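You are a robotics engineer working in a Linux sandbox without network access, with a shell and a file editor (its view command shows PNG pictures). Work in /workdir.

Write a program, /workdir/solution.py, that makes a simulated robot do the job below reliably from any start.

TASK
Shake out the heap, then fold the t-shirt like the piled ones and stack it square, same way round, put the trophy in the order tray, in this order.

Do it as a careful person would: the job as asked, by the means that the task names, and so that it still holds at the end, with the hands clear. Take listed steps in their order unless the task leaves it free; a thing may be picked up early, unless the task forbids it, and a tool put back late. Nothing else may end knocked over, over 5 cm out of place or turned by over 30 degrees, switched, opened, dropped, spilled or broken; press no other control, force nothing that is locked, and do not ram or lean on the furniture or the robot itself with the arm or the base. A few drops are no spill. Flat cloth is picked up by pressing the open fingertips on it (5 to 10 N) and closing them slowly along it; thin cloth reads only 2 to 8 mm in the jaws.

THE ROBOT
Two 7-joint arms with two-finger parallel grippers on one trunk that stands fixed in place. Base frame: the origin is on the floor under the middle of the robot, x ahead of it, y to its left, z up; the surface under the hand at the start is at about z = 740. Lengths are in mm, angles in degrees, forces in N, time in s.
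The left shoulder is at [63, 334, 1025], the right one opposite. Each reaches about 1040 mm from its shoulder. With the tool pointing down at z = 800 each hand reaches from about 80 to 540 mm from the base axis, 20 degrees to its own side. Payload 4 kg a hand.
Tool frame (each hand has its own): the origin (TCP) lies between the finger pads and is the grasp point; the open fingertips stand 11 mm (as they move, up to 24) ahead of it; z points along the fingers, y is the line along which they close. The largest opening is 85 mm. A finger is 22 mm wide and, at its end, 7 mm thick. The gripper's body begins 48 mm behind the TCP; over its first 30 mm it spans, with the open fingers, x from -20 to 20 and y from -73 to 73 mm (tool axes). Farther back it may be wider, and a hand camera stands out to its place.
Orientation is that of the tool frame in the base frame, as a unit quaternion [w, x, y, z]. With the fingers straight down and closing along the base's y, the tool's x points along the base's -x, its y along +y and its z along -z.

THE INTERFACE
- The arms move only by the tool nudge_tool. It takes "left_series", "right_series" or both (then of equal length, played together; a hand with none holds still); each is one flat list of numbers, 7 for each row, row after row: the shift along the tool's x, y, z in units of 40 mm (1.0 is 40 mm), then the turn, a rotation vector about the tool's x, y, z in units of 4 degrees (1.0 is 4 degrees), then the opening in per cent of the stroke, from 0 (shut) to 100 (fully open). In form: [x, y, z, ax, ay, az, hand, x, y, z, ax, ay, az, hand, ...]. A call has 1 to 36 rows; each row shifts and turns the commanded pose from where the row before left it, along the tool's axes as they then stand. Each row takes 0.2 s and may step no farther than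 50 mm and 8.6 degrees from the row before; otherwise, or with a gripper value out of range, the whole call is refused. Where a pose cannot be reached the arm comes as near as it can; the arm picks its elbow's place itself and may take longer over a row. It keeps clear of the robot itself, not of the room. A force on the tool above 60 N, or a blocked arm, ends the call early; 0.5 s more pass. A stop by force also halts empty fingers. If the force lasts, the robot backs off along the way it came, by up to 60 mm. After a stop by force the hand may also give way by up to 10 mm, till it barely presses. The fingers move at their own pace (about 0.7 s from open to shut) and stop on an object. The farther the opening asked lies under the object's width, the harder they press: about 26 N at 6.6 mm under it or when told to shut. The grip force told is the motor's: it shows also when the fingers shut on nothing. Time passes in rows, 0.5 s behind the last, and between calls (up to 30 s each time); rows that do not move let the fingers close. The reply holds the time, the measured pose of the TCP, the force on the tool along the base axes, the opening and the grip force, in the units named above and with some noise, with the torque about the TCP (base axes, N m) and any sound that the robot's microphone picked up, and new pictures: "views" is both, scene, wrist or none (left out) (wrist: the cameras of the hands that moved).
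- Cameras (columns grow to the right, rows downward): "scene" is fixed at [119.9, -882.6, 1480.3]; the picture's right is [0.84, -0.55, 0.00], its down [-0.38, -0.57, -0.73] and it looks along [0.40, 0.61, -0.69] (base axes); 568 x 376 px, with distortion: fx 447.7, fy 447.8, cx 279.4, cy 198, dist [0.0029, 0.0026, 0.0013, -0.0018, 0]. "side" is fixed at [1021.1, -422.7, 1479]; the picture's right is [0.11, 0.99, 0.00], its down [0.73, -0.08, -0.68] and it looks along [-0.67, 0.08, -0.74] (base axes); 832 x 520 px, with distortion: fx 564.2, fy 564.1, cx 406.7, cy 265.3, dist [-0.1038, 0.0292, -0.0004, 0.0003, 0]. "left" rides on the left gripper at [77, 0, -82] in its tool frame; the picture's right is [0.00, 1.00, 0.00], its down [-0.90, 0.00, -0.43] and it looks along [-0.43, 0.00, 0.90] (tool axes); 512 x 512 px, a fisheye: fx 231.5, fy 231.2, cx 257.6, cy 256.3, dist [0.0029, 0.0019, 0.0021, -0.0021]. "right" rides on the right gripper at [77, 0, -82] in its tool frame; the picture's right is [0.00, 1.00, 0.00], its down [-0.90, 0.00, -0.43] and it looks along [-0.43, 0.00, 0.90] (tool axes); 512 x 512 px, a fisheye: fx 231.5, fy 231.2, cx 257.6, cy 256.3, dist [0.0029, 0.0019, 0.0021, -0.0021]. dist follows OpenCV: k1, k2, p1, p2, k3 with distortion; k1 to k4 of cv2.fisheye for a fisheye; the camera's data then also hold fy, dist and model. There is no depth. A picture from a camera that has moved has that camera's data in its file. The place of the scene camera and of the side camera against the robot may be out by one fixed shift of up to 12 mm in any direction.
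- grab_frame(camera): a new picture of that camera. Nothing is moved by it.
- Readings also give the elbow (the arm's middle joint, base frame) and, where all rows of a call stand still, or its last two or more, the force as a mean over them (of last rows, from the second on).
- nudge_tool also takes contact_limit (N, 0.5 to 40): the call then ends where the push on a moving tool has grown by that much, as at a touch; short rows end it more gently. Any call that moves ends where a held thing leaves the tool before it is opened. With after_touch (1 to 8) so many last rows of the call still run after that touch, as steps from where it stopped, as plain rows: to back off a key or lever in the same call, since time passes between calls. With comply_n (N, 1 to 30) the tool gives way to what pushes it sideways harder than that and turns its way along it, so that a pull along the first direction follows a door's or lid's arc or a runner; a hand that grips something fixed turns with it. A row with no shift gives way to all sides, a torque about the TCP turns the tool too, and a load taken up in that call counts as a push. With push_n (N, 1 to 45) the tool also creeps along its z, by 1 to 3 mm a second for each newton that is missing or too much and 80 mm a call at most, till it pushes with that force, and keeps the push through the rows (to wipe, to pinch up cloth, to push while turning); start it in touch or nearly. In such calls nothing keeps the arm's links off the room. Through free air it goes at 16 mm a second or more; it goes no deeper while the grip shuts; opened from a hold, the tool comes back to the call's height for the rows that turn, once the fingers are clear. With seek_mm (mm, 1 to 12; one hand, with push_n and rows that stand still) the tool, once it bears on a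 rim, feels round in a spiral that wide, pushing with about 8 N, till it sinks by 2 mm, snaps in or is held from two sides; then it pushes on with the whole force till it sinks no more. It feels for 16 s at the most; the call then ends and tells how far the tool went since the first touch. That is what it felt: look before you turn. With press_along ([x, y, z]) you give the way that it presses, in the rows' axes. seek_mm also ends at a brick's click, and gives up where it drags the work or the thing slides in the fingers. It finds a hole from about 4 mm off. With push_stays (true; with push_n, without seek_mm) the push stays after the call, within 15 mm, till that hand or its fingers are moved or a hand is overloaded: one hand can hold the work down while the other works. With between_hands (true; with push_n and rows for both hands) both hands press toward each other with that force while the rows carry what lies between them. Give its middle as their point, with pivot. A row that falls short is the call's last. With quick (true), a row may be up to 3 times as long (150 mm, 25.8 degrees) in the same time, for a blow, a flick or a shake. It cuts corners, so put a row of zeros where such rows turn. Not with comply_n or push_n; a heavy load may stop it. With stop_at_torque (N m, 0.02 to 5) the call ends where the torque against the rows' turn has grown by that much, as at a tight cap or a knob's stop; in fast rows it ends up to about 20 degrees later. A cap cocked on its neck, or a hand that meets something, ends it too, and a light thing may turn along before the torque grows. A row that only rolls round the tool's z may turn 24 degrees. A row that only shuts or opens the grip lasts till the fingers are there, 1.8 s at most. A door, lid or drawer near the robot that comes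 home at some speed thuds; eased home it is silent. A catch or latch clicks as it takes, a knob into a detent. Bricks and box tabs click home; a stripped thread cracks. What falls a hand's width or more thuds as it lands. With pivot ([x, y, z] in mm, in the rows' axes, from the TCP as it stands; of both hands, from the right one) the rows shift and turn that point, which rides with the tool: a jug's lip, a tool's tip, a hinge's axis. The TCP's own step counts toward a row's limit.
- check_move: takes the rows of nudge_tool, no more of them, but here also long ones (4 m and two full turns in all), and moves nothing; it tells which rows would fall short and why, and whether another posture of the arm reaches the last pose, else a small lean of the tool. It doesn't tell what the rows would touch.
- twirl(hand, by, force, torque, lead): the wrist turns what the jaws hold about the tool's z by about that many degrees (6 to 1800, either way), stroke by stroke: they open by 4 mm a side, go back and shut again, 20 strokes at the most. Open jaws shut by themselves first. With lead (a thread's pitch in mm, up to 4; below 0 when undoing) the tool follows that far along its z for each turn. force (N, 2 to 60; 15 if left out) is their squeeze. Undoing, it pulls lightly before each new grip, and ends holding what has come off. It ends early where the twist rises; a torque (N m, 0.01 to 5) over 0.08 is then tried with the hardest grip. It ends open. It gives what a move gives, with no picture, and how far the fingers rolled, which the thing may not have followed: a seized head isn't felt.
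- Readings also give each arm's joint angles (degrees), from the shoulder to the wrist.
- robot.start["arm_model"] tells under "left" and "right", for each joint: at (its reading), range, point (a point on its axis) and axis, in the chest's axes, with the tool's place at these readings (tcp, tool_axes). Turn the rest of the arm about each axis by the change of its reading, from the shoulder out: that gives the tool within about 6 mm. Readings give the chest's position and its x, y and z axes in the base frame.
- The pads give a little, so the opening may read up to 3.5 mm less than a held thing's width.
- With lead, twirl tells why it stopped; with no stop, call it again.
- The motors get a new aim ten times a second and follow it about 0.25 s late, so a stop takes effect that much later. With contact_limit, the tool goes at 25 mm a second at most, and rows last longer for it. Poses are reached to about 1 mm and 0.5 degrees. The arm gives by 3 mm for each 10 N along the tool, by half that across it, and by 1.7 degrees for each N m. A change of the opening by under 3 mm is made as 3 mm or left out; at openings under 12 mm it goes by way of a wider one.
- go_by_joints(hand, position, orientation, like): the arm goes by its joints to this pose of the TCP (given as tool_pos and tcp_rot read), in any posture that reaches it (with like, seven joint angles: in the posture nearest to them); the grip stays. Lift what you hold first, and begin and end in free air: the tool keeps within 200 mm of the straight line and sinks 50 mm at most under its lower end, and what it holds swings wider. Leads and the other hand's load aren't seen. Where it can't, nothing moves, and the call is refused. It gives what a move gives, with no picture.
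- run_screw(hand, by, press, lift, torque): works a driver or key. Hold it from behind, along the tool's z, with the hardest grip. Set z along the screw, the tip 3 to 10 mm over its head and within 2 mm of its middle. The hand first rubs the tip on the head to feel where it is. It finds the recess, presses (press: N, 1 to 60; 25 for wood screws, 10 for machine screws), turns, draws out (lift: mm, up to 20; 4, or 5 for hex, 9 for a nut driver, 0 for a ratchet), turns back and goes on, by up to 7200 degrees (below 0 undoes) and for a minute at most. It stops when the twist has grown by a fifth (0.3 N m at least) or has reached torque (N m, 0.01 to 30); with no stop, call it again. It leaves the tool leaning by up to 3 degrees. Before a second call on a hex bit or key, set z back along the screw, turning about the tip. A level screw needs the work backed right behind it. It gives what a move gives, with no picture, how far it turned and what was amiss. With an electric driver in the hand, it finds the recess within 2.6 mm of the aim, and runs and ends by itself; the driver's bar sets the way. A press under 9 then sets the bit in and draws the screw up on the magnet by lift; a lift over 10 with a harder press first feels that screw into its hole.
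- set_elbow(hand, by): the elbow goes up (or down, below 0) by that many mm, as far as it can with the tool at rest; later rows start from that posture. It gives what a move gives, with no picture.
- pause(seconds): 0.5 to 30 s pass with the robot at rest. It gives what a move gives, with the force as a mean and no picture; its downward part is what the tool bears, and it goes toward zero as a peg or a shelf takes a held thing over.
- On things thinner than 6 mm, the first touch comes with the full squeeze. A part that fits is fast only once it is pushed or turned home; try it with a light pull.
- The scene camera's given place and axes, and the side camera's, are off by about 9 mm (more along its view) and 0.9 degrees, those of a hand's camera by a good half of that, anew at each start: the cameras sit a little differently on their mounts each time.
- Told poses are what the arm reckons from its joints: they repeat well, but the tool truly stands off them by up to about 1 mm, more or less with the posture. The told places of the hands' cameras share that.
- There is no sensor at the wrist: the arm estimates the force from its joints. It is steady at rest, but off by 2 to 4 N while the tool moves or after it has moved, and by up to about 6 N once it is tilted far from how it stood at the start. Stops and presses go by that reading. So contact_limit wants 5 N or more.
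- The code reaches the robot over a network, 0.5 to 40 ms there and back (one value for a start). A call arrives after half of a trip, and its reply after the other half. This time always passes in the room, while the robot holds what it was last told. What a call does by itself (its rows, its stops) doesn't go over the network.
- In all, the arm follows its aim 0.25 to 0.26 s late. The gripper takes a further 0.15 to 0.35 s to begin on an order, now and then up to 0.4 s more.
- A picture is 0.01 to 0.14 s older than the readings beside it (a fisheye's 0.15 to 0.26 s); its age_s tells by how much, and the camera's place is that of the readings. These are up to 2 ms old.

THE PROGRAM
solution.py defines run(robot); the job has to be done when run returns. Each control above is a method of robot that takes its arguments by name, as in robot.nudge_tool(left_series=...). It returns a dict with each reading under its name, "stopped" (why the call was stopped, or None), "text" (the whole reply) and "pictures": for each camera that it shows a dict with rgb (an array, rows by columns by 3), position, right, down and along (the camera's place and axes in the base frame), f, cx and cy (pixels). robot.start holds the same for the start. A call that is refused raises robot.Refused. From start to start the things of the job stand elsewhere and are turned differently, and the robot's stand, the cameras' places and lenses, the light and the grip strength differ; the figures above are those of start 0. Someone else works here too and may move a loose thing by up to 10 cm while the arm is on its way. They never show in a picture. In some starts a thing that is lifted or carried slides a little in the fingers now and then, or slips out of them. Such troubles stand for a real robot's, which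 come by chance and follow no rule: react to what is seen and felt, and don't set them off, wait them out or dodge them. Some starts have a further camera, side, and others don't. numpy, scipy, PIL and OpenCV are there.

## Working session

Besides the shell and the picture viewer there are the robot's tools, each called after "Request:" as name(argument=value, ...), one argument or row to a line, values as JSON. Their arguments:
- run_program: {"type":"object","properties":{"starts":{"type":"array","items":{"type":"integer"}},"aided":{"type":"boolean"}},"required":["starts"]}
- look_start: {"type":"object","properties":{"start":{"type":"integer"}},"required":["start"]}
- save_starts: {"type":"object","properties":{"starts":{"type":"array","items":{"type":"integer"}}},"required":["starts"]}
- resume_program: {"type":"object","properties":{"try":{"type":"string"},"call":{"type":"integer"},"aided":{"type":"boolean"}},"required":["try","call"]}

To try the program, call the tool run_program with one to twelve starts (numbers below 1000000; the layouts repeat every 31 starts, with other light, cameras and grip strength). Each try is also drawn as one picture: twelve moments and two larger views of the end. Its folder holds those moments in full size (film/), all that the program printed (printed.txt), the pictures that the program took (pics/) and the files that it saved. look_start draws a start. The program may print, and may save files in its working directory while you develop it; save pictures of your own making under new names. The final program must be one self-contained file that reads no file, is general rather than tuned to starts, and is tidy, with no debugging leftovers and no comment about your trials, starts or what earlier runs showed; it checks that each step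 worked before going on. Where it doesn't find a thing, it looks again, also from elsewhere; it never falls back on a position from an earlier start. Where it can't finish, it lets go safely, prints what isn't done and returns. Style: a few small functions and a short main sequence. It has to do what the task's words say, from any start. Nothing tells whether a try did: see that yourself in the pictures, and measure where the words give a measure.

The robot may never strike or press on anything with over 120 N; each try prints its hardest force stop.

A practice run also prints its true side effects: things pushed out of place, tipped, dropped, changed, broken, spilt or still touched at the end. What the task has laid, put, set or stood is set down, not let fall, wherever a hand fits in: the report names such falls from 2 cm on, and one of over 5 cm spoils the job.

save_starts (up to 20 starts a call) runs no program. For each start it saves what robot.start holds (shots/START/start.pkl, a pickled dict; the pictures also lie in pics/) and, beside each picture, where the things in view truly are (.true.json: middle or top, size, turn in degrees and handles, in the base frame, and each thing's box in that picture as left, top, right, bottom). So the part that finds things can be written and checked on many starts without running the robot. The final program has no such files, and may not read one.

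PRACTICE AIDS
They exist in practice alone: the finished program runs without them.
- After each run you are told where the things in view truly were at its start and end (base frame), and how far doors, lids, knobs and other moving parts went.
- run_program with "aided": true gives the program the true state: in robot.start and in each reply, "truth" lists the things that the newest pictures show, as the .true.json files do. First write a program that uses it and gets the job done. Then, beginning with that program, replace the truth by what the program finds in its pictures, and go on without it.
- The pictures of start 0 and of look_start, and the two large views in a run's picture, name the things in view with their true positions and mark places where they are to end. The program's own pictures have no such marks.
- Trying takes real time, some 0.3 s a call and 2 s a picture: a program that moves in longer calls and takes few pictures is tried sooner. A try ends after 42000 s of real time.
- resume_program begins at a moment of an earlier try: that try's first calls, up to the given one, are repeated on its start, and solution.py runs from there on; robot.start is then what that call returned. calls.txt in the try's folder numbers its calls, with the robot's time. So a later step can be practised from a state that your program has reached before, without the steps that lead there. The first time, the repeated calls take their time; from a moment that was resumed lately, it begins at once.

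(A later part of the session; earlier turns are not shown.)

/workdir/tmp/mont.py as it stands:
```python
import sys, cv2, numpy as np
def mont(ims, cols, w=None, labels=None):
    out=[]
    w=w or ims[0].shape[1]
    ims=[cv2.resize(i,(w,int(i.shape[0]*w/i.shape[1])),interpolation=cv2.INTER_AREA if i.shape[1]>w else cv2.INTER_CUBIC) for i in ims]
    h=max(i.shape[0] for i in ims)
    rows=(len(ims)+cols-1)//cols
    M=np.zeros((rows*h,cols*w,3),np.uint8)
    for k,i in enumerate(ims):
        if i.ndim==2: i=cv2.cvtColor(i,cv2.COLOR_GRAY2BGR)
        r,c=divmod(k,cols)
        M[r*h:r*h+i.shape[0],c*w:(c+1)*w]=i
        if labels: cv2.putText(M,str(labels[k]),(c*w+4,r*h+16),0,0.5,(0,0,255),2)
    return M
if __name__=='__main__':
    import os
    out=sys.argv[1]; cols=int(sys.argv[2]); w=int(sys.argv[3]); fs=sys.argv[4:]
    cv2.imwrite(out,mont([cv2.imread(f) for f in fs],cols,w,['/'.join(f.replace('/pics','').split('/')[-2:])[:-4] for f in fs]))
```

View /workdir/tmp/a.jpg

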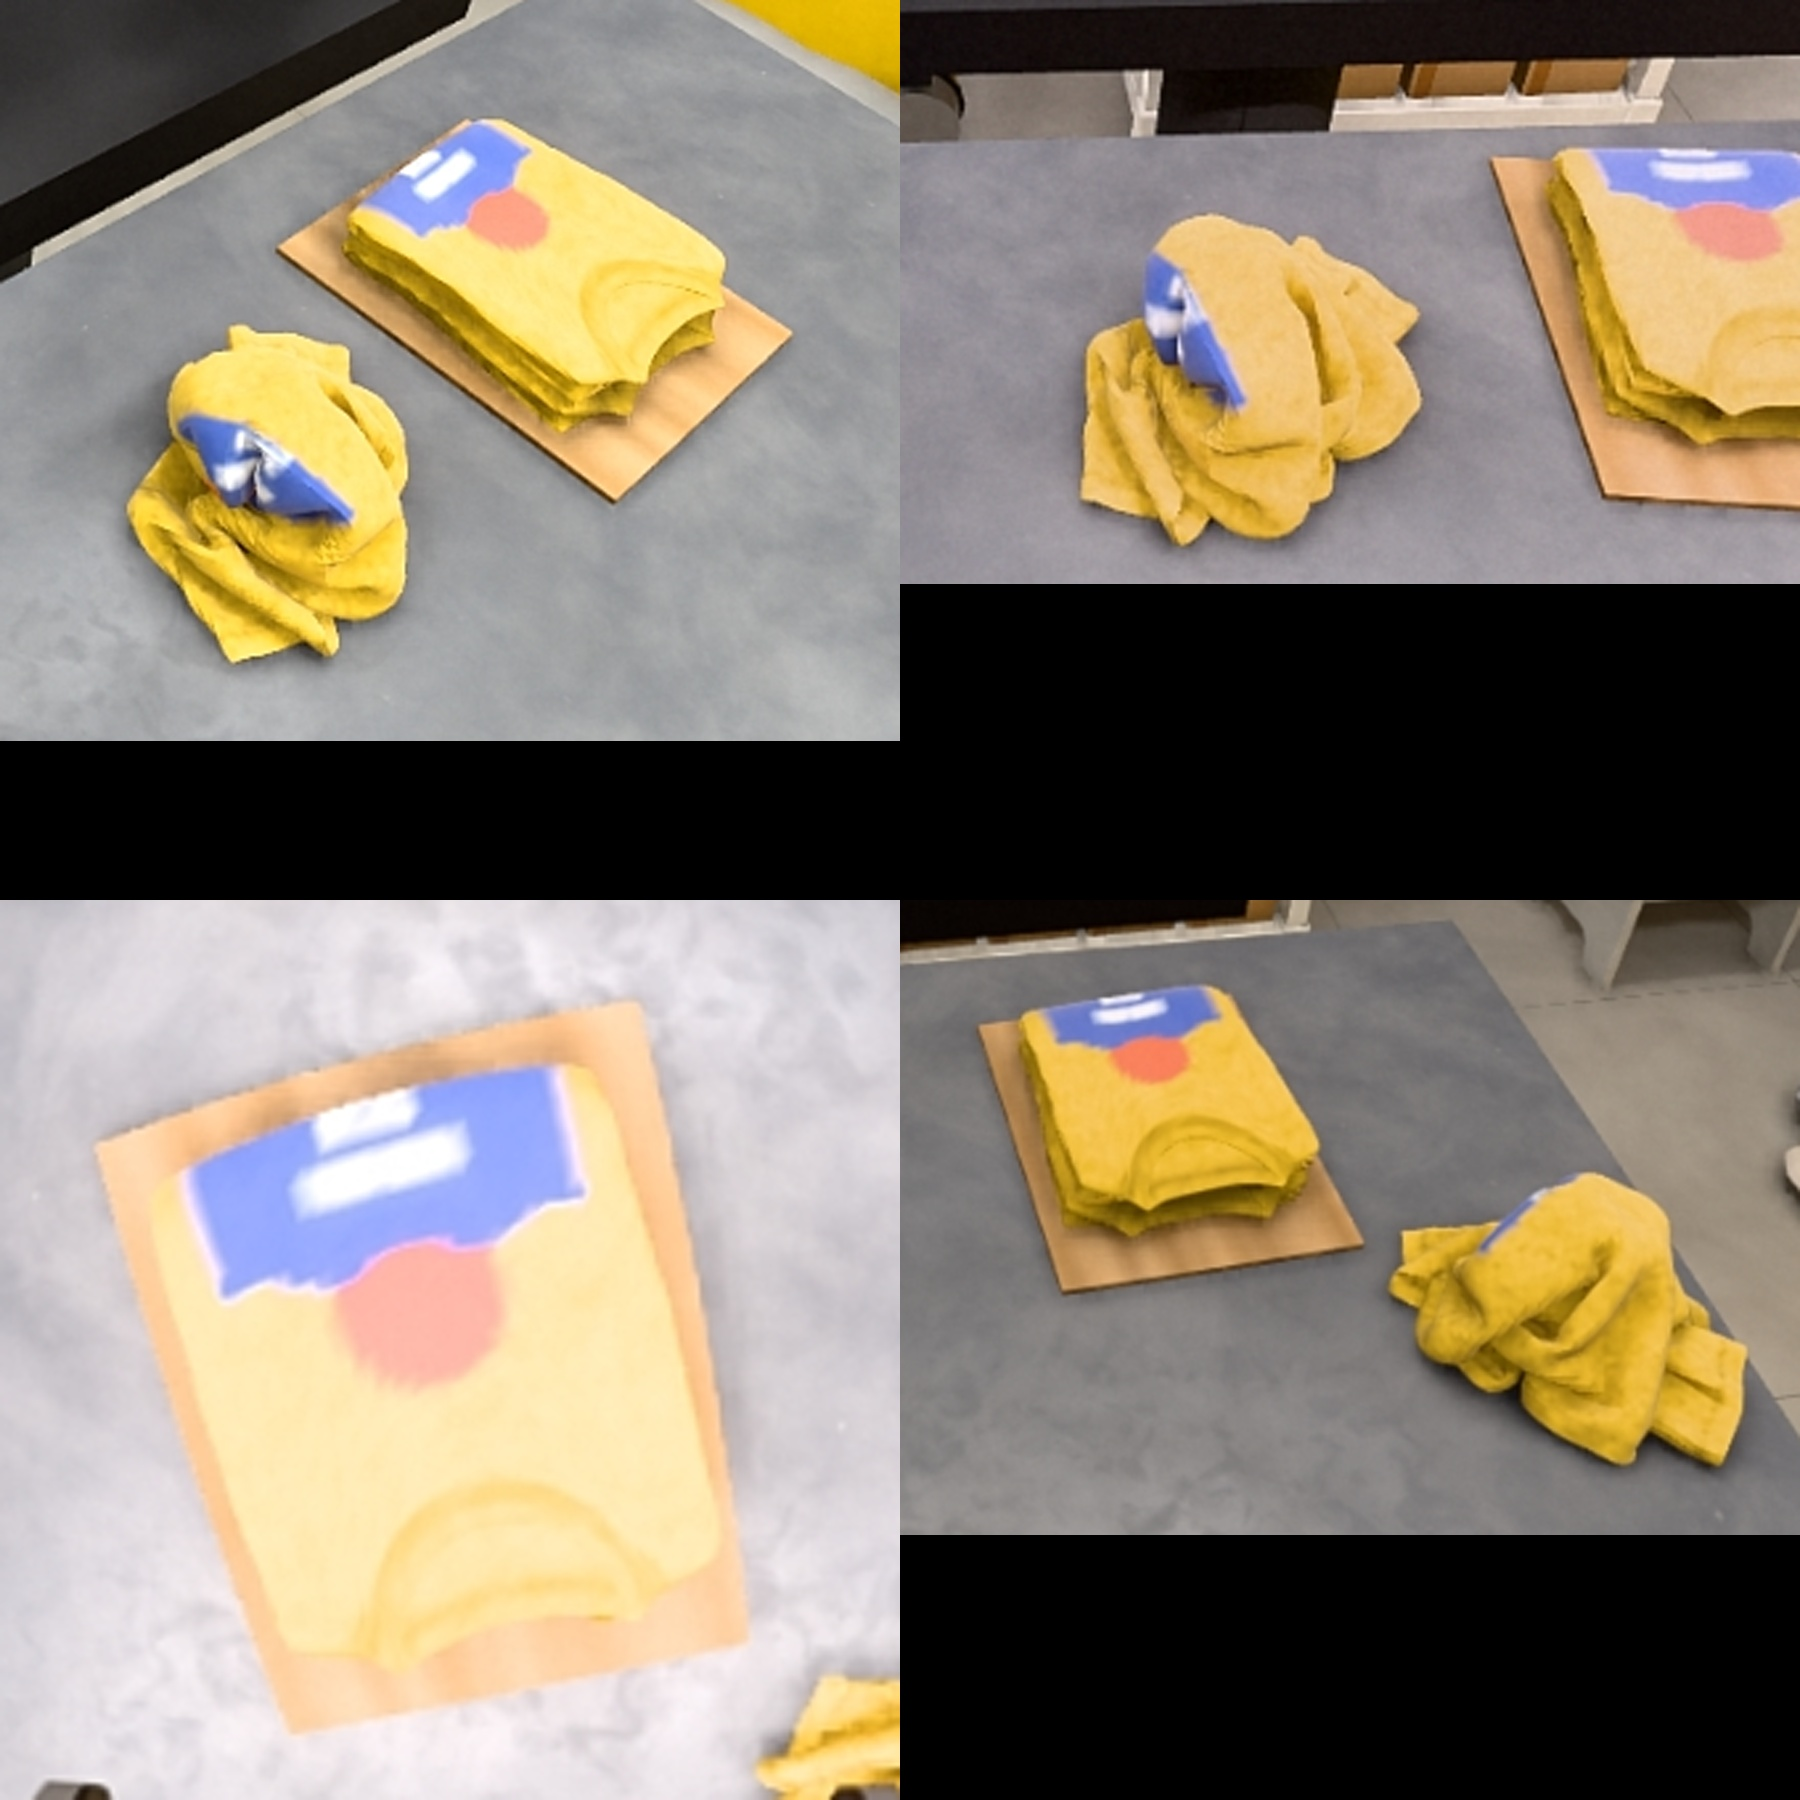

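```bash
cd /workdir; mkdir -p dev; cat > dev/lib0.py <<'E'
import time, pickle
import numpy as np, cv2
from scipy.spatial.transform import Rotation as Rot, Slerp

TABLE = 740.0
HANDS = ('left', 'right')
DOWN = np.diag([-1.0, 1.0, -1.0])

def rot(axis, deg):
    a = np.asarray(axis, float)
    return Rot.from_rotvec(a / np.linalg.norm(a) * np.radians(deg)).as_matrix()

def tool(yaw=0.0, lean=0.0, toward=None):
    R = rot([0, 0, 1], yaw) @ DOWN
    if lean:
        t = np.radians(yaw if toward is None else toward)
        R = rot([np.sin(t), -np.cos(t), 0], lean) @ R
    return R

class Bot:
    def __init__(s, robot):
        s.r = robot
        s.last = robot.start
        s.grip = {h: 100.0 if robot.start[h + '_gripper_width'] > 80 else (0.0 if robot.start[h+'_gripper_force']>3 else robot.start[h + '_gripper_width']/0.85) for h in HANDS}
        s.n = 0
        s.t0 = time.time()
    def pose(s, h):
        w, x, y, z = s.last[h + '_tcp_rot']
        return np.array(s.last[h + '_tool_pos'], float), Rot.from_quat([x, y, z, w]).as_matrix()
    def log(s, tag):
        l = s.last
        print(f"[{tag}] t={l['time_s']:.1f} real={time.time()-s.t0:.0f} stop={l['stopped']}", *(f"| {h[0]} {l[h+'_tool_pos']} F{l[h+'_wrist_force']} w{l[h+'_gripper_width']} g{l[h+'_gripper_force']}" for h in HANDS), flush=True)
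        for t in l.get('truth') or []:
            if t['name'].startswith('printed'):
                print('    ', {k: v for k, v in t.items() if k not in ('name', 'box')})
                break
    def rows(s, h, path):
        p, R = s.pose(h)
        out = []
        for q, Q, g in path:
            out.append([*(R.T @ (q - p) / 40), *(np.degrees(Rot.from_matrix(R.T @ Q).as_rotvec()) / 4), g])
            p, R = q, Q
        return out
    def play(s, paths, tag='', **kw):
        n = len(next(iter(paths.values())))
        rows = {h: s.rows(h, p) for h, p in paths.items()}
        for i in range(0, n, 36):
            s.last = s.r.nudge_tool(**{h + '_series': [float(v) for r in rows[h][i:i + 36] for v in r] for h in rows}, **kw)
            if s.last['stopped']: break
        for h in paths: s.grip[h] = paths[h][-1][2]
        s.log(tag)
        return s.last
    def lines(s, ways, step=45.0, turn=8.0):
        """ways: list of dict hand -> (p, R or None, grip or None), optional 'step', 'n'."""
        hs = {h for w in ways for h in w if h in HANDS}
        cur = {h: (*s.pose(h), s.grip[h]) for h in hs}
        paths = {h: [] for h in hs}
        for w in ways:
            new = {}
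            for h in hs:
                g = (list(w.get(h, ())) + [None] * 3)[:3]
                new[h] = tuple(c if v is None else np.asarray(v, float) for c, v in zip(cur[h], g))
            n = max(max(np.linalg.norm(new[h][0] - cur[h][0]) / w.get('step', step), np.degrees(Rot.from_matrix(cur[h][1].T @ new[h][1]).magnitude()) / turn) for h in hs)
            n = max(int(np.ceil(n)), w.get('n', 1))
            for h in hs:
                rv = Rot.from_matrix(cur[h][1].T @ new[h][1]).as_rotvec()
                for k in range(1, n + 1):
                    f = k / n
                    paths[h].append((cur[h][0] + f * (new[h][0] - cur[h][0]), cur[h][1] @ Rot.from_rotvec(rv * f).as_matrix(), float(cur[h][2] + f * (new[h][2] - cur[h][2]))))
            cur = new
        return paths
    def go(s, *ways, tag='go', step=45.0, turn=8.0, **kw):
        return s.play(s.lines(ways, step, turn), tag, **kw)
    def snap(s, name, cams=('left', 'right', 'scene', 'side')):
        pics = {}
        for c in cams:
            r = s.r.grab_frame(camera=c)
            pics[c] = r['pictures'][c]
            s.last = {**s.last, **r}
        pickle.dump({'pics': pics, 'truth': s.last.get('truth'), 'read': {k: v for k, v in s.last.items() if k not in ('pictures', 'truth')}}, open(name + '.pkl', 'wb'))
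        s.log('snap ' + name)
        return pics

def project(cam, P):
    d = np.asarray(P, float) - cam['position']
    x, y, z = d @ cam['right'], d @ cam['down'], d @ cam['along']
    k = cam['dist']
    if cam['model'] == 'fisheye':
        r = np.hypot(x, y) + 1e-9
        t = np.arctan2(r, z)
        t2 = t * t
        s = np.where(t < 1.25, t * (1 + t2 * (k[0] + t2 * (k[1] + t2 * (k[2] + t2 * k[3])))), 9) / r
        u, v = x * s, y * s
    else:
        z = np.maximum(z, 1e-3)
        x, y = x / z, y / z
        r2 = np.minimum(x * x + y * y, 1.5)
        s = 1 + r2 * (k[0] + r2 * (k[1] + r2 * k[4]))
        u = x * s + 2 * k[2] * x * y + k[3] * (r2 + 2 * x * x)
        v = y * s + k[2] * (r2 + 2 * y * y) + 2 * k[3] * x * y
    return np.stack([cam['cx'] + cam['f'] * u, cam['cy'] + cam['fy'] * v], -1)

def ortho(cam, z=TABLE, x0=150, x1=1100, y0=-850, y1=700, res=2.0):
    X, Y = np.meshgrid(np.arange(x0, x1, res), np.arange(y0, y1, res), indexing='ij')
    uv = project(cam, np.stack([X, Y, np.full_like(X, z)], -1)).astype(np.float32)
    return cv2.remap(cam['rgb'], uv[..., 0], uv[..., 1], cv2.INTER_CUBIC)
E
cat > dev/e1.py <<'E'
def run(robot):
    b = Bot(robot)
    print(robot.start.keys())
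    for h, sg in (('left', 1), ('right', -1)):
        for tgt in ([700, 334*sg, 760], [780, 334*sg, 760], [700, 0, 760], [600, -200*sg, 760], [450, -300*sg, 760], [300, 0, 760], [550, 0, 1300], [500, 200*sg, 1400]):
            p, R = b.pose(h)
            row = [*(R.T @ (np.array(tgt) - p) / 40), 0, 0, 0, 100]
            r = robot.check_move(**{h + '_series': [float(v) for v in row]})
            print(h, tgt, r['text'], list(r.keys()) if tgt[0]==300 else '')
    b.log('checked')
    b.go({'left': ([500, 60, 1050], tool(0)), 'right': ([500, -300, 1050], tool(0))}, tag='look')
    print(b.last['text'])
    b.snap('a')
    b.go({'left': ([450, 150, 1150], tool(0, -25)), 'right': ([450, -250, 1150], tool(0, 10))}, tag='look')
    b.snap('b')
    b.last = robot.pause(seconds=5); b.log('pause')
E
cat > mk.sh <<'E'
#!/bin/bash
cat "$@" > /workdir/solution.py; python3 -m py_compile /workdir/solution.py; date
E
chmod +x mk.sh; ./mk.sh dev/lib0.py dev/e1.py
```

```text
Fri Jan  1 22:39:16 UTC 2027
```

Request:
run_program(
  starts=[0],
  aided=true,
)

```text
start 0: the program ran to its end; ended at 12 s after 27 calls; force stops 0; side effects: none; picture: runs/003_start0/film.png
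truly, at the start (base frame, mm): printed yellow t-shirt middle [513.0, -181.0, 772.0], its own corners (two of the hem, then the upper outer ends) [[434.0, -185.0, 741.0], [506.0, -176.0, 741.0], [562.0, -279.0, 741.0], [458.0, -104.0, 741.0]], the middle of its top edge [597.0, -203.0, 745.0], 21% lying open; trophy middle [333.0, -581.0, 785.0], turned -84.0 degrees; order tray top [598.0, -602.0, 744.0], turned -64.0 degrees; folded yellow t-shirt middle [479.0, 208.0, 777.0], turned -61.0 degrees; folded yellow t-shirt middle [491.0, 202.0, 756.0], turned -64.0 degrees; shirt board middle [486.0, 208.0, 743.0], turned -62.0 degrees; order tray middle [598.0, -602.0, 755.0], turned -64.0 degrees
truly, at the end (base frame, mm): printed yellow t-shirt middle [513.0, -181.0, 772.0], its own corners (two of the hem, then the upper outer ends) [[434.0, -185.0, 741.0], [506.0, -176.0, 741.0], [562.0, -279.0, 741.0], [458.0, -104.0, 741.0]], the middle of its top edge [597.0, -203.0, 745.0], 21% lying open; trophy middle [333.0, -581.0, 785.0], turned -84.0 degrees; order tray top [598.0, -602.0, 744.0], turned -64.0 degrees; folded yellow t-shirt middle [479.0, 208.0, 777.0], turned -61.0 degrees; folded yellow t-shirt middle [491.0, 202.0, 756.0], turned -64.0 degrees; shirt board middle [486.0, 208.0, 743.0], turned -62.0 degrees
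0.2, -18.0, 66.8, 9.0, 84.4, 141.9]
left_elbow: [256.9, 257.9, 1389.7]
right_tool_pos: [499.3, -301.6, 1049.7]
right_tcp_rot: [0.001, 0.0, 1.0, 0.0]
right_wrist_force: [-1.1, 0.9, -0.7]
right_torque: [-0.12, -0.22, 0.04]
right_gripper_width: 85.2
right_gripper_force: 0.0
right_joint angles: [22.8, 19.0, 27.4, 84.4, -8.8, 78.7, -175.0]
right_elbow: [191.1, -280.9, 1422.1]
left joints allow a turn about the tool's z of: [40.0, -360.0]
right joints allow a turn about the tool's z of: [0.0, -360.0]
chest position: [0.1, -0.2, 1024.7]
chest axes: [[1.0, 0.0, 0.0], [0.0, 1.0, 0.0], [0.0, 0.0, 1.0]]
[snap a] t=3.3 real=9 stop=None | l [499.3, 59.7, 1050.4] F[-0.4, -0.4, 0.3] w85.2 g0.0 | r [499.3, -301.6, 1049.7] F[-1.1, 0.9, -0.7] w85.2 g0.0
     {'centre': [513.0, -181.0, 772.0], 'corners': [[442.0, -81.0, 744.0], [412.0, -130.0, 744.0], [561.0, -298.0, 748.0], [611.0, -225.0, 742.0]], 'top_z': 851.0, 'own_corners': [[434.0, -185.0, 741.0], [506.0, -176.0, 741.0], [562.0, -279.0, 741.0], [458.0, -104.0, 741.0]], 'lies_open': 0.21, 'neck': [597.0, -203.0, 745.0]}
[look] t=5.8 real=12 stop=None | l [458.5, 135.0, 1133.2] F[-1.1, -1.6, -0.2] w85.2 g0.0 | r [450.7, -247.8, 1150.5] F[0.5, 0.2, -0.9] w85.2 g0.0
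     {'centre': [513.0, -181.0, 772.0], 'corners': [[442.0, -81.0, 744.0], [412.0, -130.0, 744.0], [561.0, -298.0, 748.0], [611.0, -225.0, 742.0]], 'top_z': 851.0, 'own_corners': [[434.0, -185.0, 741.0], [506.0, -176.0, 741.0], [562.0, -279.0, 741.0], [458.0, -104.0, 741.0]], 'lies_open': 0.21, 'neck': [597.0, -203.0, 745.0]}
[snap b] t=5.8 real=15 stop=None | l [458.5, 135.0, 1133.2] F[-1.1, -1.6, -0.2] w85.2 g0.0 | r [450.7, -247.8, 1150.5] F[0.5, 0.2, -0.9] w85.2 g0.0
     {'centre': [513.0, -181.0, 772.0], 'corners': [[442.0, -81.0, 744.0], [412.0, -130.0, 744.0], [561.0, -298.0, 748.0], [611.0, -225.0, 742.0]], 'top_z': 851.0, 'own_corners': [[434.0, -185.0, 741.0], [506.0, -176.0, 741.0], [562.0, -279.0, 741.0], [458.0, -104.0, 741.0]], 'lies_open': 0.21, 'neck': [597.0, -203.0, 745.0]}
[pause] t=11.5 real=19 stop=None | l [458.5, 135.1, 1133.1] F[-0.9, -1.2, -0.4] w85.2 g0.1 | r [450.7, -247.8, 1150.4] F[0.5, 0.4, -0.9] w85.2 g0.0
     {'centre': [513.0, -181.0, 772.0], 'corners': [[442.0, -81.0, 744.0], [412.0, -130.0, 744.0], [561.0, -298.0, 748.0], [611.0, -225.0, 742.0]], 'top_z': 851.0, 'own_corners': [[434.0, -185.0, 741.0], [506.0, -176.0, 741.0], [562.0, -279.0, 741.0], [458.0, -104.0, 741.0]], 'lies_open': 0.21, 'neck': [597.0, -203.0, 745.0]}
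```

```bash
cd /workdir; ls -R runs/003_start0 | head -60; head -c 5000 runs/003_start0/printed.txt; cat runs/003_start0/calls.txt | cut -c1-200 | tail -14
```

```text
runs/003_start0:
a.pkl
b.pkl
calls.txt
film
film.png
pics
printed.txt
solution.py

runs/003_start0/film:
00_0s.png
01_0s.png
02_3s.png
03_3s.png
04_3s.png
05_6s.png
06_6s.png
07_12s.png
08_12s.png
09_12s.png
10_12s.png
11_12s.png

runs/003_start0/pics:
000_left.json
000_left.png
000_right.json
000_right.png
000_scene.json
000_scene.png
000_side.json
000_side.png
018_left.json
018_left.png
019_right.json
019_right.png
020_scene.json
020_scene.png
021_side.json
021_side.png
023_left.json
023_left.png
024_right.json
024_right.png
025_scene.json
025_scene.png
026_side.json
026_side.png
dict_keys(['stopped', 'text', 'time_s', 'left_tool_pos', 'left_tcp_rot', 'left_wrist_force', 'left_torque', 'left_gripper_width', 'left_gripper_force', 'left_joint angles', 'left_elbow', 'right_tool_pos', 'right_tcp_rot', 'right_wrist_force', 'right_torque', 'right_gripper_width', 'right_gripper_force', 'right_joint angles', 'right_elbow', 'chest position', 'chest axes', 'truth', 'pictures', 'arm_model'])
left [700, 334, 760] every row is in reach 
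left [780, 334, 760] every row is in reach 
left [700, 0, 760] every row is in reach 
left [600, -200, 760] left hand would fall short: row 1 (row 1: joint 4 at its end (1 is at the shoulder); short by 30.0 mm and 0.0 degrees; no clear posture reaches the last pose from here; it does with the tool turned by [-11.0, -11.0, 0.0] degrees about the base axes) 
left [450, -300, 760] left hand would fall short: row 1 (row 1: joint 4 at its end (1 is at the shoulder); short by 8.0 mm and 0.0 degrees; no clear posture reaches the last pose from here; it does with the tool turned by [-15.0, 0.0, 0.0] degrees about the base axes) 
left [300, 0, 760] every row is in reach ['stopped', 'text', 'every row is in reach', 'truth', 'pictures']
left [550, 0, 1300] left hand would fall short: row 1 (row 1: joint 6 at its end (1 is at the shoulder); short by 130.0 mm and 0.0 degrees; no clear posture reaches the last pose from here) 
left [500, 200, 1400] left hand would fall short: row 1 (row 1: joint 6 at its end (1 is at the shoulder); short by 185.0 mm and 0.0 degrees; no clear posture reaches the last pose from here) 
right [700, -334, 760] every row is in reach 
right [780, -334, 760] every row is in reach 
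right [700, 0, 760] right hand would fall short: row 1 (row 1: the arm would meet the other arm; short by 205.0 mm and 0.0 degrees; another posture of the arm reaches the last pose) 
right [600, 200, 760] right hand would fall short: row 1 (row 1: the arm would meet the other arm; short by 387.0 mm and 0.0 degrees; no clear posture reaches the last pose from here; it does with the tool turned by [30.0, 0.0, 0.0] degrees about the base axes) 
right [450, 300, 760] right hand would fall short: row 1 (row 1: the arm would meet the other arm; short by 442.0 mm and 0.0 degrees; no clear posture reaches the last pose from here; it does with the tool turned by [11.0, -11.0, 0.0] degrees about the base axes) 
right [300, 0, 760] right hand would fall short: row 1 (row 1: the arm would meet the other arm; short by 154.0 mm and 0.0 degrees; no clear posture reaches the last pose from here; it does with the tool turned by [-15.0, 0.0, 0.0] degrees about the base axes) ['stopped', 'text', 'right hand would fall short', 'truth', 'pictures']
right [550, 0, 1300] right hand would fall short: row 1 (row 1: joint 6, 7 at its end (1 is at the shoulder); short by 226.0 mm and 0.0 degrees; no clear posture reaches the last pose from here) 
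right [500, -200, 1400] right hand would fall short: row 1 (row 1: joint 6, 7 at its end (1 is at the shoulder); short by 221.0 mm and 0.0 degrees; no clear posture reaches the last pose from here) 
[checked] t=0.0 real=4 stop=None | l [374.8, -32.9, 1013.9] F[0.0, 0.0, 0.0] w85.2 g0.1 | r [407.6, -596.6, 1086.5] F[0.0, 0.0, 0.0] w85.2 g0.1
     {'centre': [513.0, -181.0, 772.0], 'corners': [[442.0, -81.0, 744.0], [412.0, -130.0, 744.0], [561.0, -298.0, 748.0], [611.0, -225.0, 742.0]], 'top_z': 851.0, 'own_corners': [[434.0, -185.0, 741.0], [506.0, -176.0, 741.0], [562.0, -279.0, 741.0], [458.0, -104.0, 741.0]], 'lies_open': 0.21, 'neck': [597.0, -203.0, 745.0]}
[look] t=3.3 real=6 stop=None | l [499.3, 59.7, 1050.4] F[-0.4, -0.4, 0.3] w85.2 g0.0 | r [499.3, -301.6, 1049.7] F[-1.1, 0.9, -0.7] w85.2 g0.0
     {'centre': [513.0, -181.0, 772.0], 'corners': [[442.0, -81.0, 744.0], [412.0, -130.0, 744.0], [561.0, -298.0, 748.0], [611.0, -225.0, 742.0]], 'top_z': 851.0, 'own_corners': [[434.0, -185.0, 741.0], [506.0, -176.0, 741.0], [562.0, -279.0, 741.0], [458.0, -104.0, 741.0]], 'lies_open': 0.21, 'neck': [597.0, -203.0, 745.0]}
time_s: 3.3
left_tool_pos: [499.3, 59.7, 1050.4]
left_tcp_rot: [0.0, 0.0, 1.0, 0.0]
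left_wrist_force: [-0.4, -0.4, 0.3]
left_torque: [0.08, -0.07, -0.14]
left_gripper_width: 85.2
left_gripper_force: 0.0
left_joint angles: [21.5, 30.2, -18.0, 66.8, 9.0, 84.4, 141.9]
left_elbow: [256.9, 257.9, 1389.7]
right_tool_pos: [499.3, -301.6, 1049.7]
right_tcp_rot: [0.001, 0.0, 1.0, 0.0]
right_wrist_force: [-1.1, 0.9, -0.7]
right_torque: [-0.12, -0.22, 0.04]
right_gripper_width: 85.2
right_gripper_force: 0.0
right_joint angles: [22.8, 19.0, 27.4, 84.4, -8.8, 78.7, -175.0]
right_elbow: [191.1, -280.9, 1422.1]
left joints allow a turn about the tool's z of: [40.0, -360.0]
right joints allow a turn about the tool's z of: [0.0, -360.0]
chest position: [0.1, -0.2, 1024.7]
chest axes: [[1.0, 0.0, 0.0], [0.0, 1.0, 0.0], [0.0, 0.0, 1.0]]
[snap a] t=3.3 real=9 stop=None | l [499.3, 59.7, 1050.4] F[-0.4, -0.4, 0.3] w85.2 g0.0 | r [499.3, -301.6, 1049.7] F[-1.114 0.5 s check_move
15 0.5 s check_move
16 0.6 s check_move
17 3.3 s nudge_tool
18 3.3 s grab_frame
19 3.4 s grab_frame
20 3.4 s grab_frame
21 3.5 s grab_frame
22 5.8 s nudge_tool
23 5.8 s grab_frame
24 5.9 s grab_frame
25 5.9 s grab_frame
26 6.0 s grab_frame
27 11.5 s pause
```

```bash
cd /workdir; cat > tmp/v.py <<'E'
import sys, pickle, cv2, numpy as np
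sys.path.insert(0,'/workdir/tmp'); sys.path.insert(0,'/workdir/dev')
from mont import mont
from lib0 import *
def grid(im,x0,y0,res,step=100):
    im=im.copy()
    for x in range(int(np.ceil(x0/step))*step,int(x0+im.shape[0]*res),step):
        r=int((x-x0)/res); cv2.line(im,(0,r),(8,r),(0,0,255),1); cv2.putText(im,str(x),(10,r+4),0,0.35,(0,0,255),1)
        for y in range(int(np.ceil(y0/step))*step,int(y0+im.shape[1]*res),step):
            c=int((y-y0)/res); cv2.drawMarker(im,(c,r),(0,0,255),cv2.MARKER_CROSS,5,1)
    for y in range(int(np.ceil(y0/step))*step,int(y0+im.shape[1]*res),step):
        c=int((y-y0)/res); cv2.putText(im,str(y),(c-12,im.shape[0]-4),0,0.35,(0,0,255),1)
    return im
def top(d,cam,x0=150,x1=1100,y0=-850,y1=700,res=2.0,z=742):
    im=grid(ortho(d['pics'][cam],z,x0,x1,y0,y1,res)[...,::-1],x0,y0,res)
    for t in d.get('truth') or []:
        if 'own_corners' in t:
            for k,p in enumerate(t['own_corners']+[t['neck']]):
                q=(int((p[1]-y0)/res),int((p[0]-x0)/res)); cv2.circle(im,q,3,(255,0,255),1); cv2.putText(im,'HhSsN'[k],(q[0]+4,q[1]),0,0.4,(255,0,255),1)
    return im
if __name__=='__main__':
    run=sys.argv[1]; ims=[]; lab=[]
    cols=int(sys.argv[2]); w=int(sys.argv[3])
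    for a in sys.argv[4:]:
        n,c=a.split(':')[:2]
        d=pickle.load(open(f'/workdir/runs/{run}/{n}.pkl','rb'))
        if c.startswith('T'):
            ext=[float(v) for v in a.split(':')[2].split(',')] if a.count(':')>1 else []
            ims.append(top(d,c[1:],*ext))
        else: ims.append(d['pics'][c]['rgb'][...,::-1].copy())
        lab.append(a[:18])
    cv2.imwrite('/workdir/tmp/a.jpg',mont(ims,cols,w,lab))
E
python3 tmp/v.py 003_start0 2 775 a:Tleft a:Tright b:Tleft b:Tright a:Tscene a:Tside
```

```text
(no output)
```

View /workdir/tmp/a.jpg

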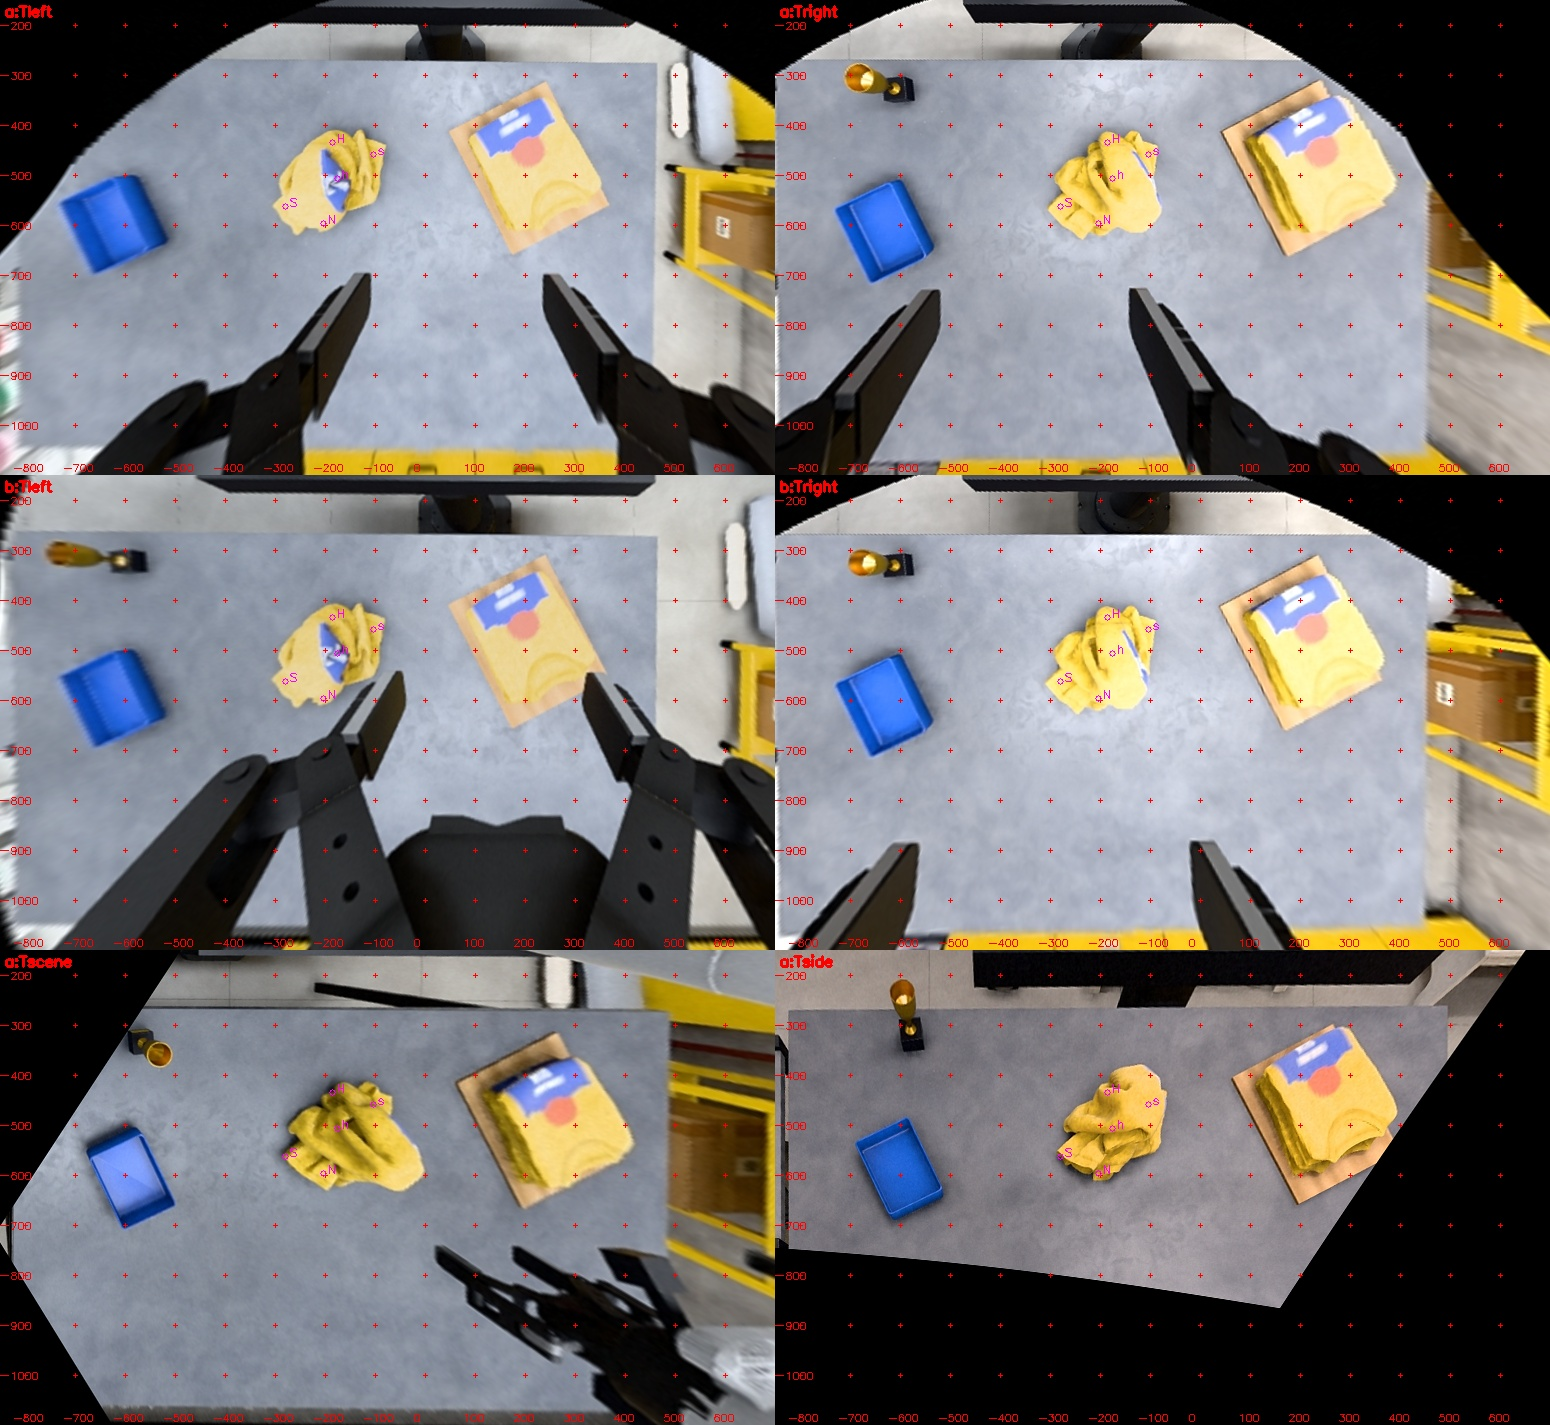

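```bash
cd /workdir; cat >> dev/lib0.py <<'E'

def shirt(b):
    for t in b.last.get('truth') or []:
        if t['name'].startswith('printed'): return t

def pinch(b, spots, opening=40, push=7, z0=772, tag='pinch', n=6):
    """spots: hand -> (xy, R)"""
    b.go({h: ([*s[0], 860], s[1], opening) for h, s in spots.items()}, {h: ([*s[0], z0],) for h, s in spots.items()}, tag=tag + ' down')
    b.go({**{h: () for h in spots}, 'n': 6}, tag=tag + ' press', push_n=push)
    b.go({**{h: (None, None, 0) for h in spots}, 'n': n}, {**{h: () for h in spots}, 'n': 3}, tag=tag + ' shut', push_n=push)
E
cat > dev/e2.py <<'E'
def run(robot):
    b = Bot(robot)
    b.go({'left': ([420, -30, 950], tool(-25)), 'right': ([560, -330, 950], tool(60))}, tag='look')
    b.snap('a', ('left', 'right'))
    pinch(b, {'left': ([447, -108], tool(-25)), 'right': ([576, -266], tool(55))})
    b.snap('b')
    b.go({'left': ([447, -108, 900],), 'right': ([576, -266, 900],)}, tag='lift', step=25)
    b.snap('c')
    b.go({'left': ([520, 0, 1150], tool(0, 20)), 'right': ([520, -380, 1150], tool(30, 20, 0))}, tag='lift', step=25)
    b.snap('d')
E
./mk.sh dev/lib0.py dev/e2.py
```

```text
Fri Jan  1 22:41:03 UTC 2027
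```

Request:
run_program(
  starts=[0],
  aided=true,
)

```text
start 0: the program ran to its end; ended at 21 s after 20 calls; force stops 0; side effects: order shirt is still touched; picture: runs/004_start0/film.png
truly, at the start (base frame, mm): printed yellow t-shirt middle [513.0, -181.0, 772.0], its own corners (two of the hem, then the upper outer ends) [[434.0, -185.0, 741.0], [506.0, -176.0, 741.0], [562.0, -279.0, 741.0], [458.0, -104.0, 741.0]], the middle of its top edge [597.0, -203.0, 745.0], 21% lying open; trophy middle [333.0, -581.0, 785.0], turned -84.0 degrees; order tray top [598.0, -602.0, 744.0], turned -64.0 degrees; folded yellow t-shirt middle [479.0, 208.0, 777.0], turned -61.0 degrees; folded yellow t-shirt middle [491.0, 202.0, 756.0], turned -64.0 degrees; shirt board middle [486.0, 208.0, 743.0], turned -62.0 degrees; order tray middle [598.0, -602.0, 755.0], turned -64.0 degrees
truly, at the end (base frame, mm): printed yellow t-shirt middle [538.0, -168.0, 1038.0], its own corners (two of the hem, then the upper outer ends) [[534.0, -24.0, 859.0], [540.0, -315.0, 852.0], [531.0, -393.0, 1117.0], [538.0, 4.0, 1129.0]], the middle of its top edge [549.0, -166.0, 1003.0], 12% lying open; trophy middle [333.0, -581.0, 785.0], turned -84.0 degrees; order tray top [598.0, -602.0, 744.0], turned -64.0 degrees; folded yellow t-shirt middle [479.0, 208.0, 777.0], turned -61.0 degrees; folded yellow t-shirt middle [491.0, 202.0, 756.0], turned -64.0 degrees
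4.0, 741.0], [507.0, -179.0, 741.0], [573.0, -275.0, 741.0], [458.0, -112.0, 746.0]], 'lies_open': 0.2, 'neck': [602.0, -203.0, 745.0]}
[snap b] t=15.5 real=200 stop=None | l [448.0, -110.2, 768.7] F[-0.1, -2.5, 7.1] w6.9 g6.1 | r [577.5, -264.9, 768.5] F[-1.2, 0.2, 7.2] w5.7 g5.7
     {'centre': [517.0, -184.0, 770.0], 'corners': [[530.0, -94.0, 748.0], [419.0, -121.0, 743.0], [505.0, -285.0, 742.0], [617.0, -229.0, 742.0]], 'top_z': 848.0, 'own_corners': [[434.0, -184.0, 741.0], [507.0, -179.0, 741.0], [573.0, -275.0, 741.0], [458.0, -112.0, 746.0]], 'lies_open': 0.2, 'neck': [602.0, -203.0, 745.0]}
[lift] t=17.4 real=226 stop=None | l [447.2, -105.9, 896.8] F[0.8, -0.1, -0.2] w5.7 g3.3 | r [574.9, -265.7, 896.1] F[-0.5, 1.1, -0.1] w4.8 g3.1
     {'centre': [516.0, -183.0, 803.0], 'corners': [[512.0, -68.0, 812.0], [418.0, -145.0, 803.0], [579.0, -294.0, 873.0], [635.0, -167.0, 742.0]], 'top_z': 892.0, 'own_corners': [[434.0, -186.0, 742.0], [511.0, -185.0, 741.0], [583.0, -279.0, 873.0], [457.0, -108.0, 873.0]], 'lies_open': 0.23, 'neck': [588.0, -132.0, 746.0]}
[snap c] t=17.4 real=231 stop=None | l [447.2, -105.9, 896.8] F[0.8, -0.1, -0.2] w5.7 g3.3 | r [574.9, -265.7, 896.1] F[-0.5, 1.1, -0.1] w4.8 g3.1
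     {'centre': [516.0, -183.0, 803.0], 'corners': [[515.0, -68.0, 814.0], [418.0, -145.0, 803.0], [579.0, -293.0, 873.0], [635.0, -167.0, 742.0]], 'top_z': 893.0, 'own_corners': [[434.0, -186.0, 742.0], [511.0, -185.0, 741.0], [583.0, -278.0, 874.0], [457.0, -109.0, 873.0]], 'lies_open': 0.23, 'neck': [588.0, -133.0, 746.0]}
[lift] t=20.6 real=268 stop=None | l [518.9, 0.5, 1150.0] F[0.6, 0.0, -0.8] w5.1 g2.7 | r [519.5, -380.0, 1150.7] F[0.2, 1.2, 0.9] w4.8 g2.5
     {'centre': [539.0, -168.0, 1039.0], 'corners': [[556.0, 19.0, 1107.0], [513.0, 9.0, 1119.0], [515.0, -405.0, 1119.0], [526.0, -398.0, 1112.0]], 'top_z': 1151.0, 'own_corners': [[535.0, -26.0, 859.0], [524.0, -316.0, 852.0], [531.0, -393.0, 1117.0], [538.0, 4.0, 1129.0]], 'lies_open': 0.13, 'neck': [554.0, -166.0, 1004.0]}
[snap d] t=20.6 real=273 stop=None | l [518.9, 0.5, 1150.0] F[0.6, 0.0, -0.8] w5.1 g2.7 | r [519.5, -380.0, 1150.7] F[0.2, 1.2, 0.9] w4.8 g2.5
     {'centre': [538.0, -168.0, 1038.0], 'corners': [[556.0, 19.0, 1107.0], [513.0, 10.0, 1119.0], [516.0, -406.0, 1119.0], [527.0, -398.0, 1112.0]], 'top_z': 1151.0, 'own_corners': [[534.0, -22.0, 859.0], [538.0, -316.0, 852.0], [531.0, -393.0, 1117.0], [538.0, 4.0, 1129.0]], 'lies_open': 0.12, 'neck': [549.0, -166.0, 1004.0]}
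```

```bash
cd /workdir; grep '^\[' runs/004_start0/printed.txt; python3 tmp/v.py 004_start0 4 480 a:left a:right b:left b:right b:scene b:side c:left c:right c:scene c:side d:left d:right d:scene d:side
```

```text
[look] t=2.9 real=3 stop=None | l [419.5, -30.0, 950.0] F[-0.3, -0.2, 0.8] w85.2 g0.2 | r [558.6, -330.5, 949.7] F[-1.1, -0.1, 1.4] w85.2 g0.1
[snap a] t=2.9 real=5 stop=None | l [419.5, -30.0, 950.0] F[-0.3, -0.2, 0.8] w85.2 g0.2 | r [558.6, -330.5, 949.7] F[-1.1, -0.1, 1.4] w85.2 g0.1
[pinch down] t=5.3 real=28 stop=None | l [447.6, -108.5, 772.3] F[-0.1, 0.8, 1.0] w34.5 g0.0 | r [576.2, -265.5, 772.7] F[-0.5, 0.3, -0.6] w33.9 g0.1
[pinch press] t=7.0 real=54 stop=None | l [447.8, -108.9, 767.2] F[0.2, -0.2, 7.1] w34.8 g0.3 | r [577.4, -265.3, 767.6] F[-1.0, 0.1, 7.6] w34.5 g1.0
[pinch shut] t=15.5 real=194 stop=None | l [448.0, -110.2, 768.7] F[-0.1, -2.5, 7.1] w6.9 g6.1 | r [577.5, -264.9, 768.5] F[-1.2, 0.2, 7.2] w5.7 g5.7
[snap b] t=15.5 real=200 stop=None | l [448.0, -110.2, 768.7] F[-0.1, -2.5, 7.1] w6.9 g6.1 | r [577.5, -264.9, 768.5] F[-1.2, 0.2, 7.2] w5.7 g5.7
[lift] t=17.4 real=226 stop=None | l [447.2, -105.9, 896.8] F[0.8, -0.1, -0.2] w5.7 g3.3 | r [574.9, -265.7, 896.1] F[-0.5, 1.1, -0.1] w4.8 g3.1
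[snap c] t=17.4 real=231 stop=None | l [447.2, -105.9, 896.8] F[0.8, -0.1, -0.2] w5.7 g3.3 | r [574.9, -265.7, 896.1] F[-0.5, 1.1, -0.1] w4.8 g3.1
[lift] t=20.6 real=268 stop=None | l [518.9, 0.5, 1150.0] F[0.6, 0.0, -0.8] w5.1 g2.7 | r [519.5, -380.0, 1150.7] F[0.2, 1.2, 0.9] w4.8 g2.5
[snap d] t=20.6 real=273 stop=None | l [518.9, 0.5, 1150.0] F[0.6, 0.0, -0.8] w5.1 g2.7 | r [519.5, -380.0, 1150.7] F[0.2, 1.2, 0.9] w4.8 g2.5
```

View /workdir/tmp/a.jpg

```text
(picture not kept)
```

Request:
save_starts(
  starts=[62,93,124,155,186,217,248,279],
)

```text
shots/62: start.pkl, pics/000_scene.true.json, pics/000_right.true.json, pics/000_left.true.json, pics/000_side.true.json
shots/93: start.pkl, pics/000_scene.true.json, pics/000_right.true.json, pics/000_left.true.json, pics/000_side.true.json
shots/124: start.pkl, pics/000_scene.true.json, pics/000_right.true.json, pics/000_left.true.json, pics/000_side.true.json
shots/155: start.pkl, pics/000_scene.true.json, pics/000_right.true.json, pics/000_left.true.json, pics/000_side.true.json
shots/186: start.pkl, pics/000_scene.true.json, pics/000_right.true.json, pics/000_left.true.json, pics/000_side.true.json
shots/217: start.pkl, pics/000_scene.true.json, pics/000_right.true.json, pics/000_left.true.json, pics/000_side.true.json
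shots/248: start.pkl, pics/000_scene.true.json, pics/000_right.true.json, pics/000_left.true.json, pics/000_side.true.json
shots/279: start.pkl, pics/000_scene.true.json, pics/000_right.true.json, pics/000_left.true.json, pics/000_side.true.json
```

```bash
cd /workdir; python3 - <<'E'
import pickle
t={}
for s in [0,31,62,93,124,155,186,217,248,279]:
    d=pickle.load(open(f'shots/{s}/start.pkl','rb'))
    t[s]=round(float(d['pictures']['scene']['position'][0]),1)
    print(s,d['pictures']['scene']['position'], d['left_joint angles'], d['right_joint angles'], list(d['pictures']))
print(t)
import numpy as np
A=[]
for s in range(40):
    d=pickle.load(open(f'shots/{s}/start.pkl','rb'))
    A.append(d['left_joint angles']+d['right_joint angles'])
A=np.array(A); np.set_printoptions(suppress=True,linewidth=200); print(A.min(0),A.max(0),sep='\n')
E
```

```text
0 [ 119.9 -882.6 1480.3] [36.5, 26.4, -19.6, 79.9, 8.8, 75.2, 123.6] [-19.0, 17.8, 26.7, 79.1, -7.9, 84.9, -134.6] ['scene', 'right', 'left', 'side']
31 [ 113.8 -963.6 1383.7] [50.5, 37.1, 9.7, 53.5, -5.8, 89.8, 137.3] [-4.1, 20.0, 35.9, 82.8, -11.7, 80.9, -139.9] ['scene', 'right', 'left', 'side']
62 [1013.1  -46.4 1401.7] [52.1, 25.1, 3.2, 73.4, -1.4, 81.4, 131.0] [9.4, 17.2, 51.6, 79.6, -13.3, 89.6, -139.0] ['scene', 'right', 'left', 'side']
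93 [ 167.3 -914.7 1471.7] [41.8, 38.4, -11.6, 42.7, 7.3, 99.3, 130.2] [-4.6, 22.0, 40.2, 76.1, -14.0, 86.9, -136.6] ['scene', 'right', 'left', 'side']
124 [ 100.1 -831.  1515.8] [42.5, 51.7, 1.1, 29.2, -0.8, 99.1, 137.9] [13.3, 18.7, 52.9, 78.2, -14.8, 90.3, -142.0] ['scene', 'right', 'left', 'side']
155 [-220.5 -942.1 1714.4] [50.4, 36.9, 9.9, 53.0, -5.9, 90.5, 137.4] [-16.1, 24.5, 30.1, 77.8, -12.1, 80.8, -134.1] ['scene', 'right', 'left', 'side']
186 [ 882.8 -205.  1594. ] [32.0, 23.8, -23.1, 79.2, 9.3, 78.8, 124.8] [0.4, 17.0, 41.9, 80.0, -11.2, 87.2, -139.3] ['scene', 'right', 'left', 'side']
217 [1046.4 -434.9 1447.6] [49.5, 37.0, 9.5, 45.0, -5.8, 98.4, 137.3] [-25.9, 16.6, 17.4, 82.5, -4.9, 81.6, -136.7] ['scene', 'right', 'left', 'side']
248 [ 983.2 -449.7 1514.3] [50.2, 26.3, -0.1, 77.5, 0.0, 76.2, 129.7] [-23.1, 13.9, 19.2, 93.1, -4.7, 73.7, -137.0] ['scene', 'right', 'left', 'side']
279 [1027.6  375.5 1626.3] [31.6, 41.9, -9.3, 41.1, 6.2, 97.4, 142.2] [-26.3, 23.1, 16.6, 82.7, -6.7, 75.3, -136.6] ['scene', 'right', 'left', 'side']
{0: 119.9, 31: 113.8, 62: 1013.1, 93: 167.3, 124: 100.1, 155: -220.5, 186: 882.8, 217: 1046.4, 248: 983.2, 279: 1027.6}
[ -31.9   13.9  -70.8   29.3  -10.7   72.1  122.5  -82.4    2.3  -73.1   69.8  -24.6   69.4 -154.5]
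[ 52.8  47.1  18.5  85.6  28.9 104.3 150.4  53.3  32.7  93.7 101.2  31.3  90.2 151.5]
```

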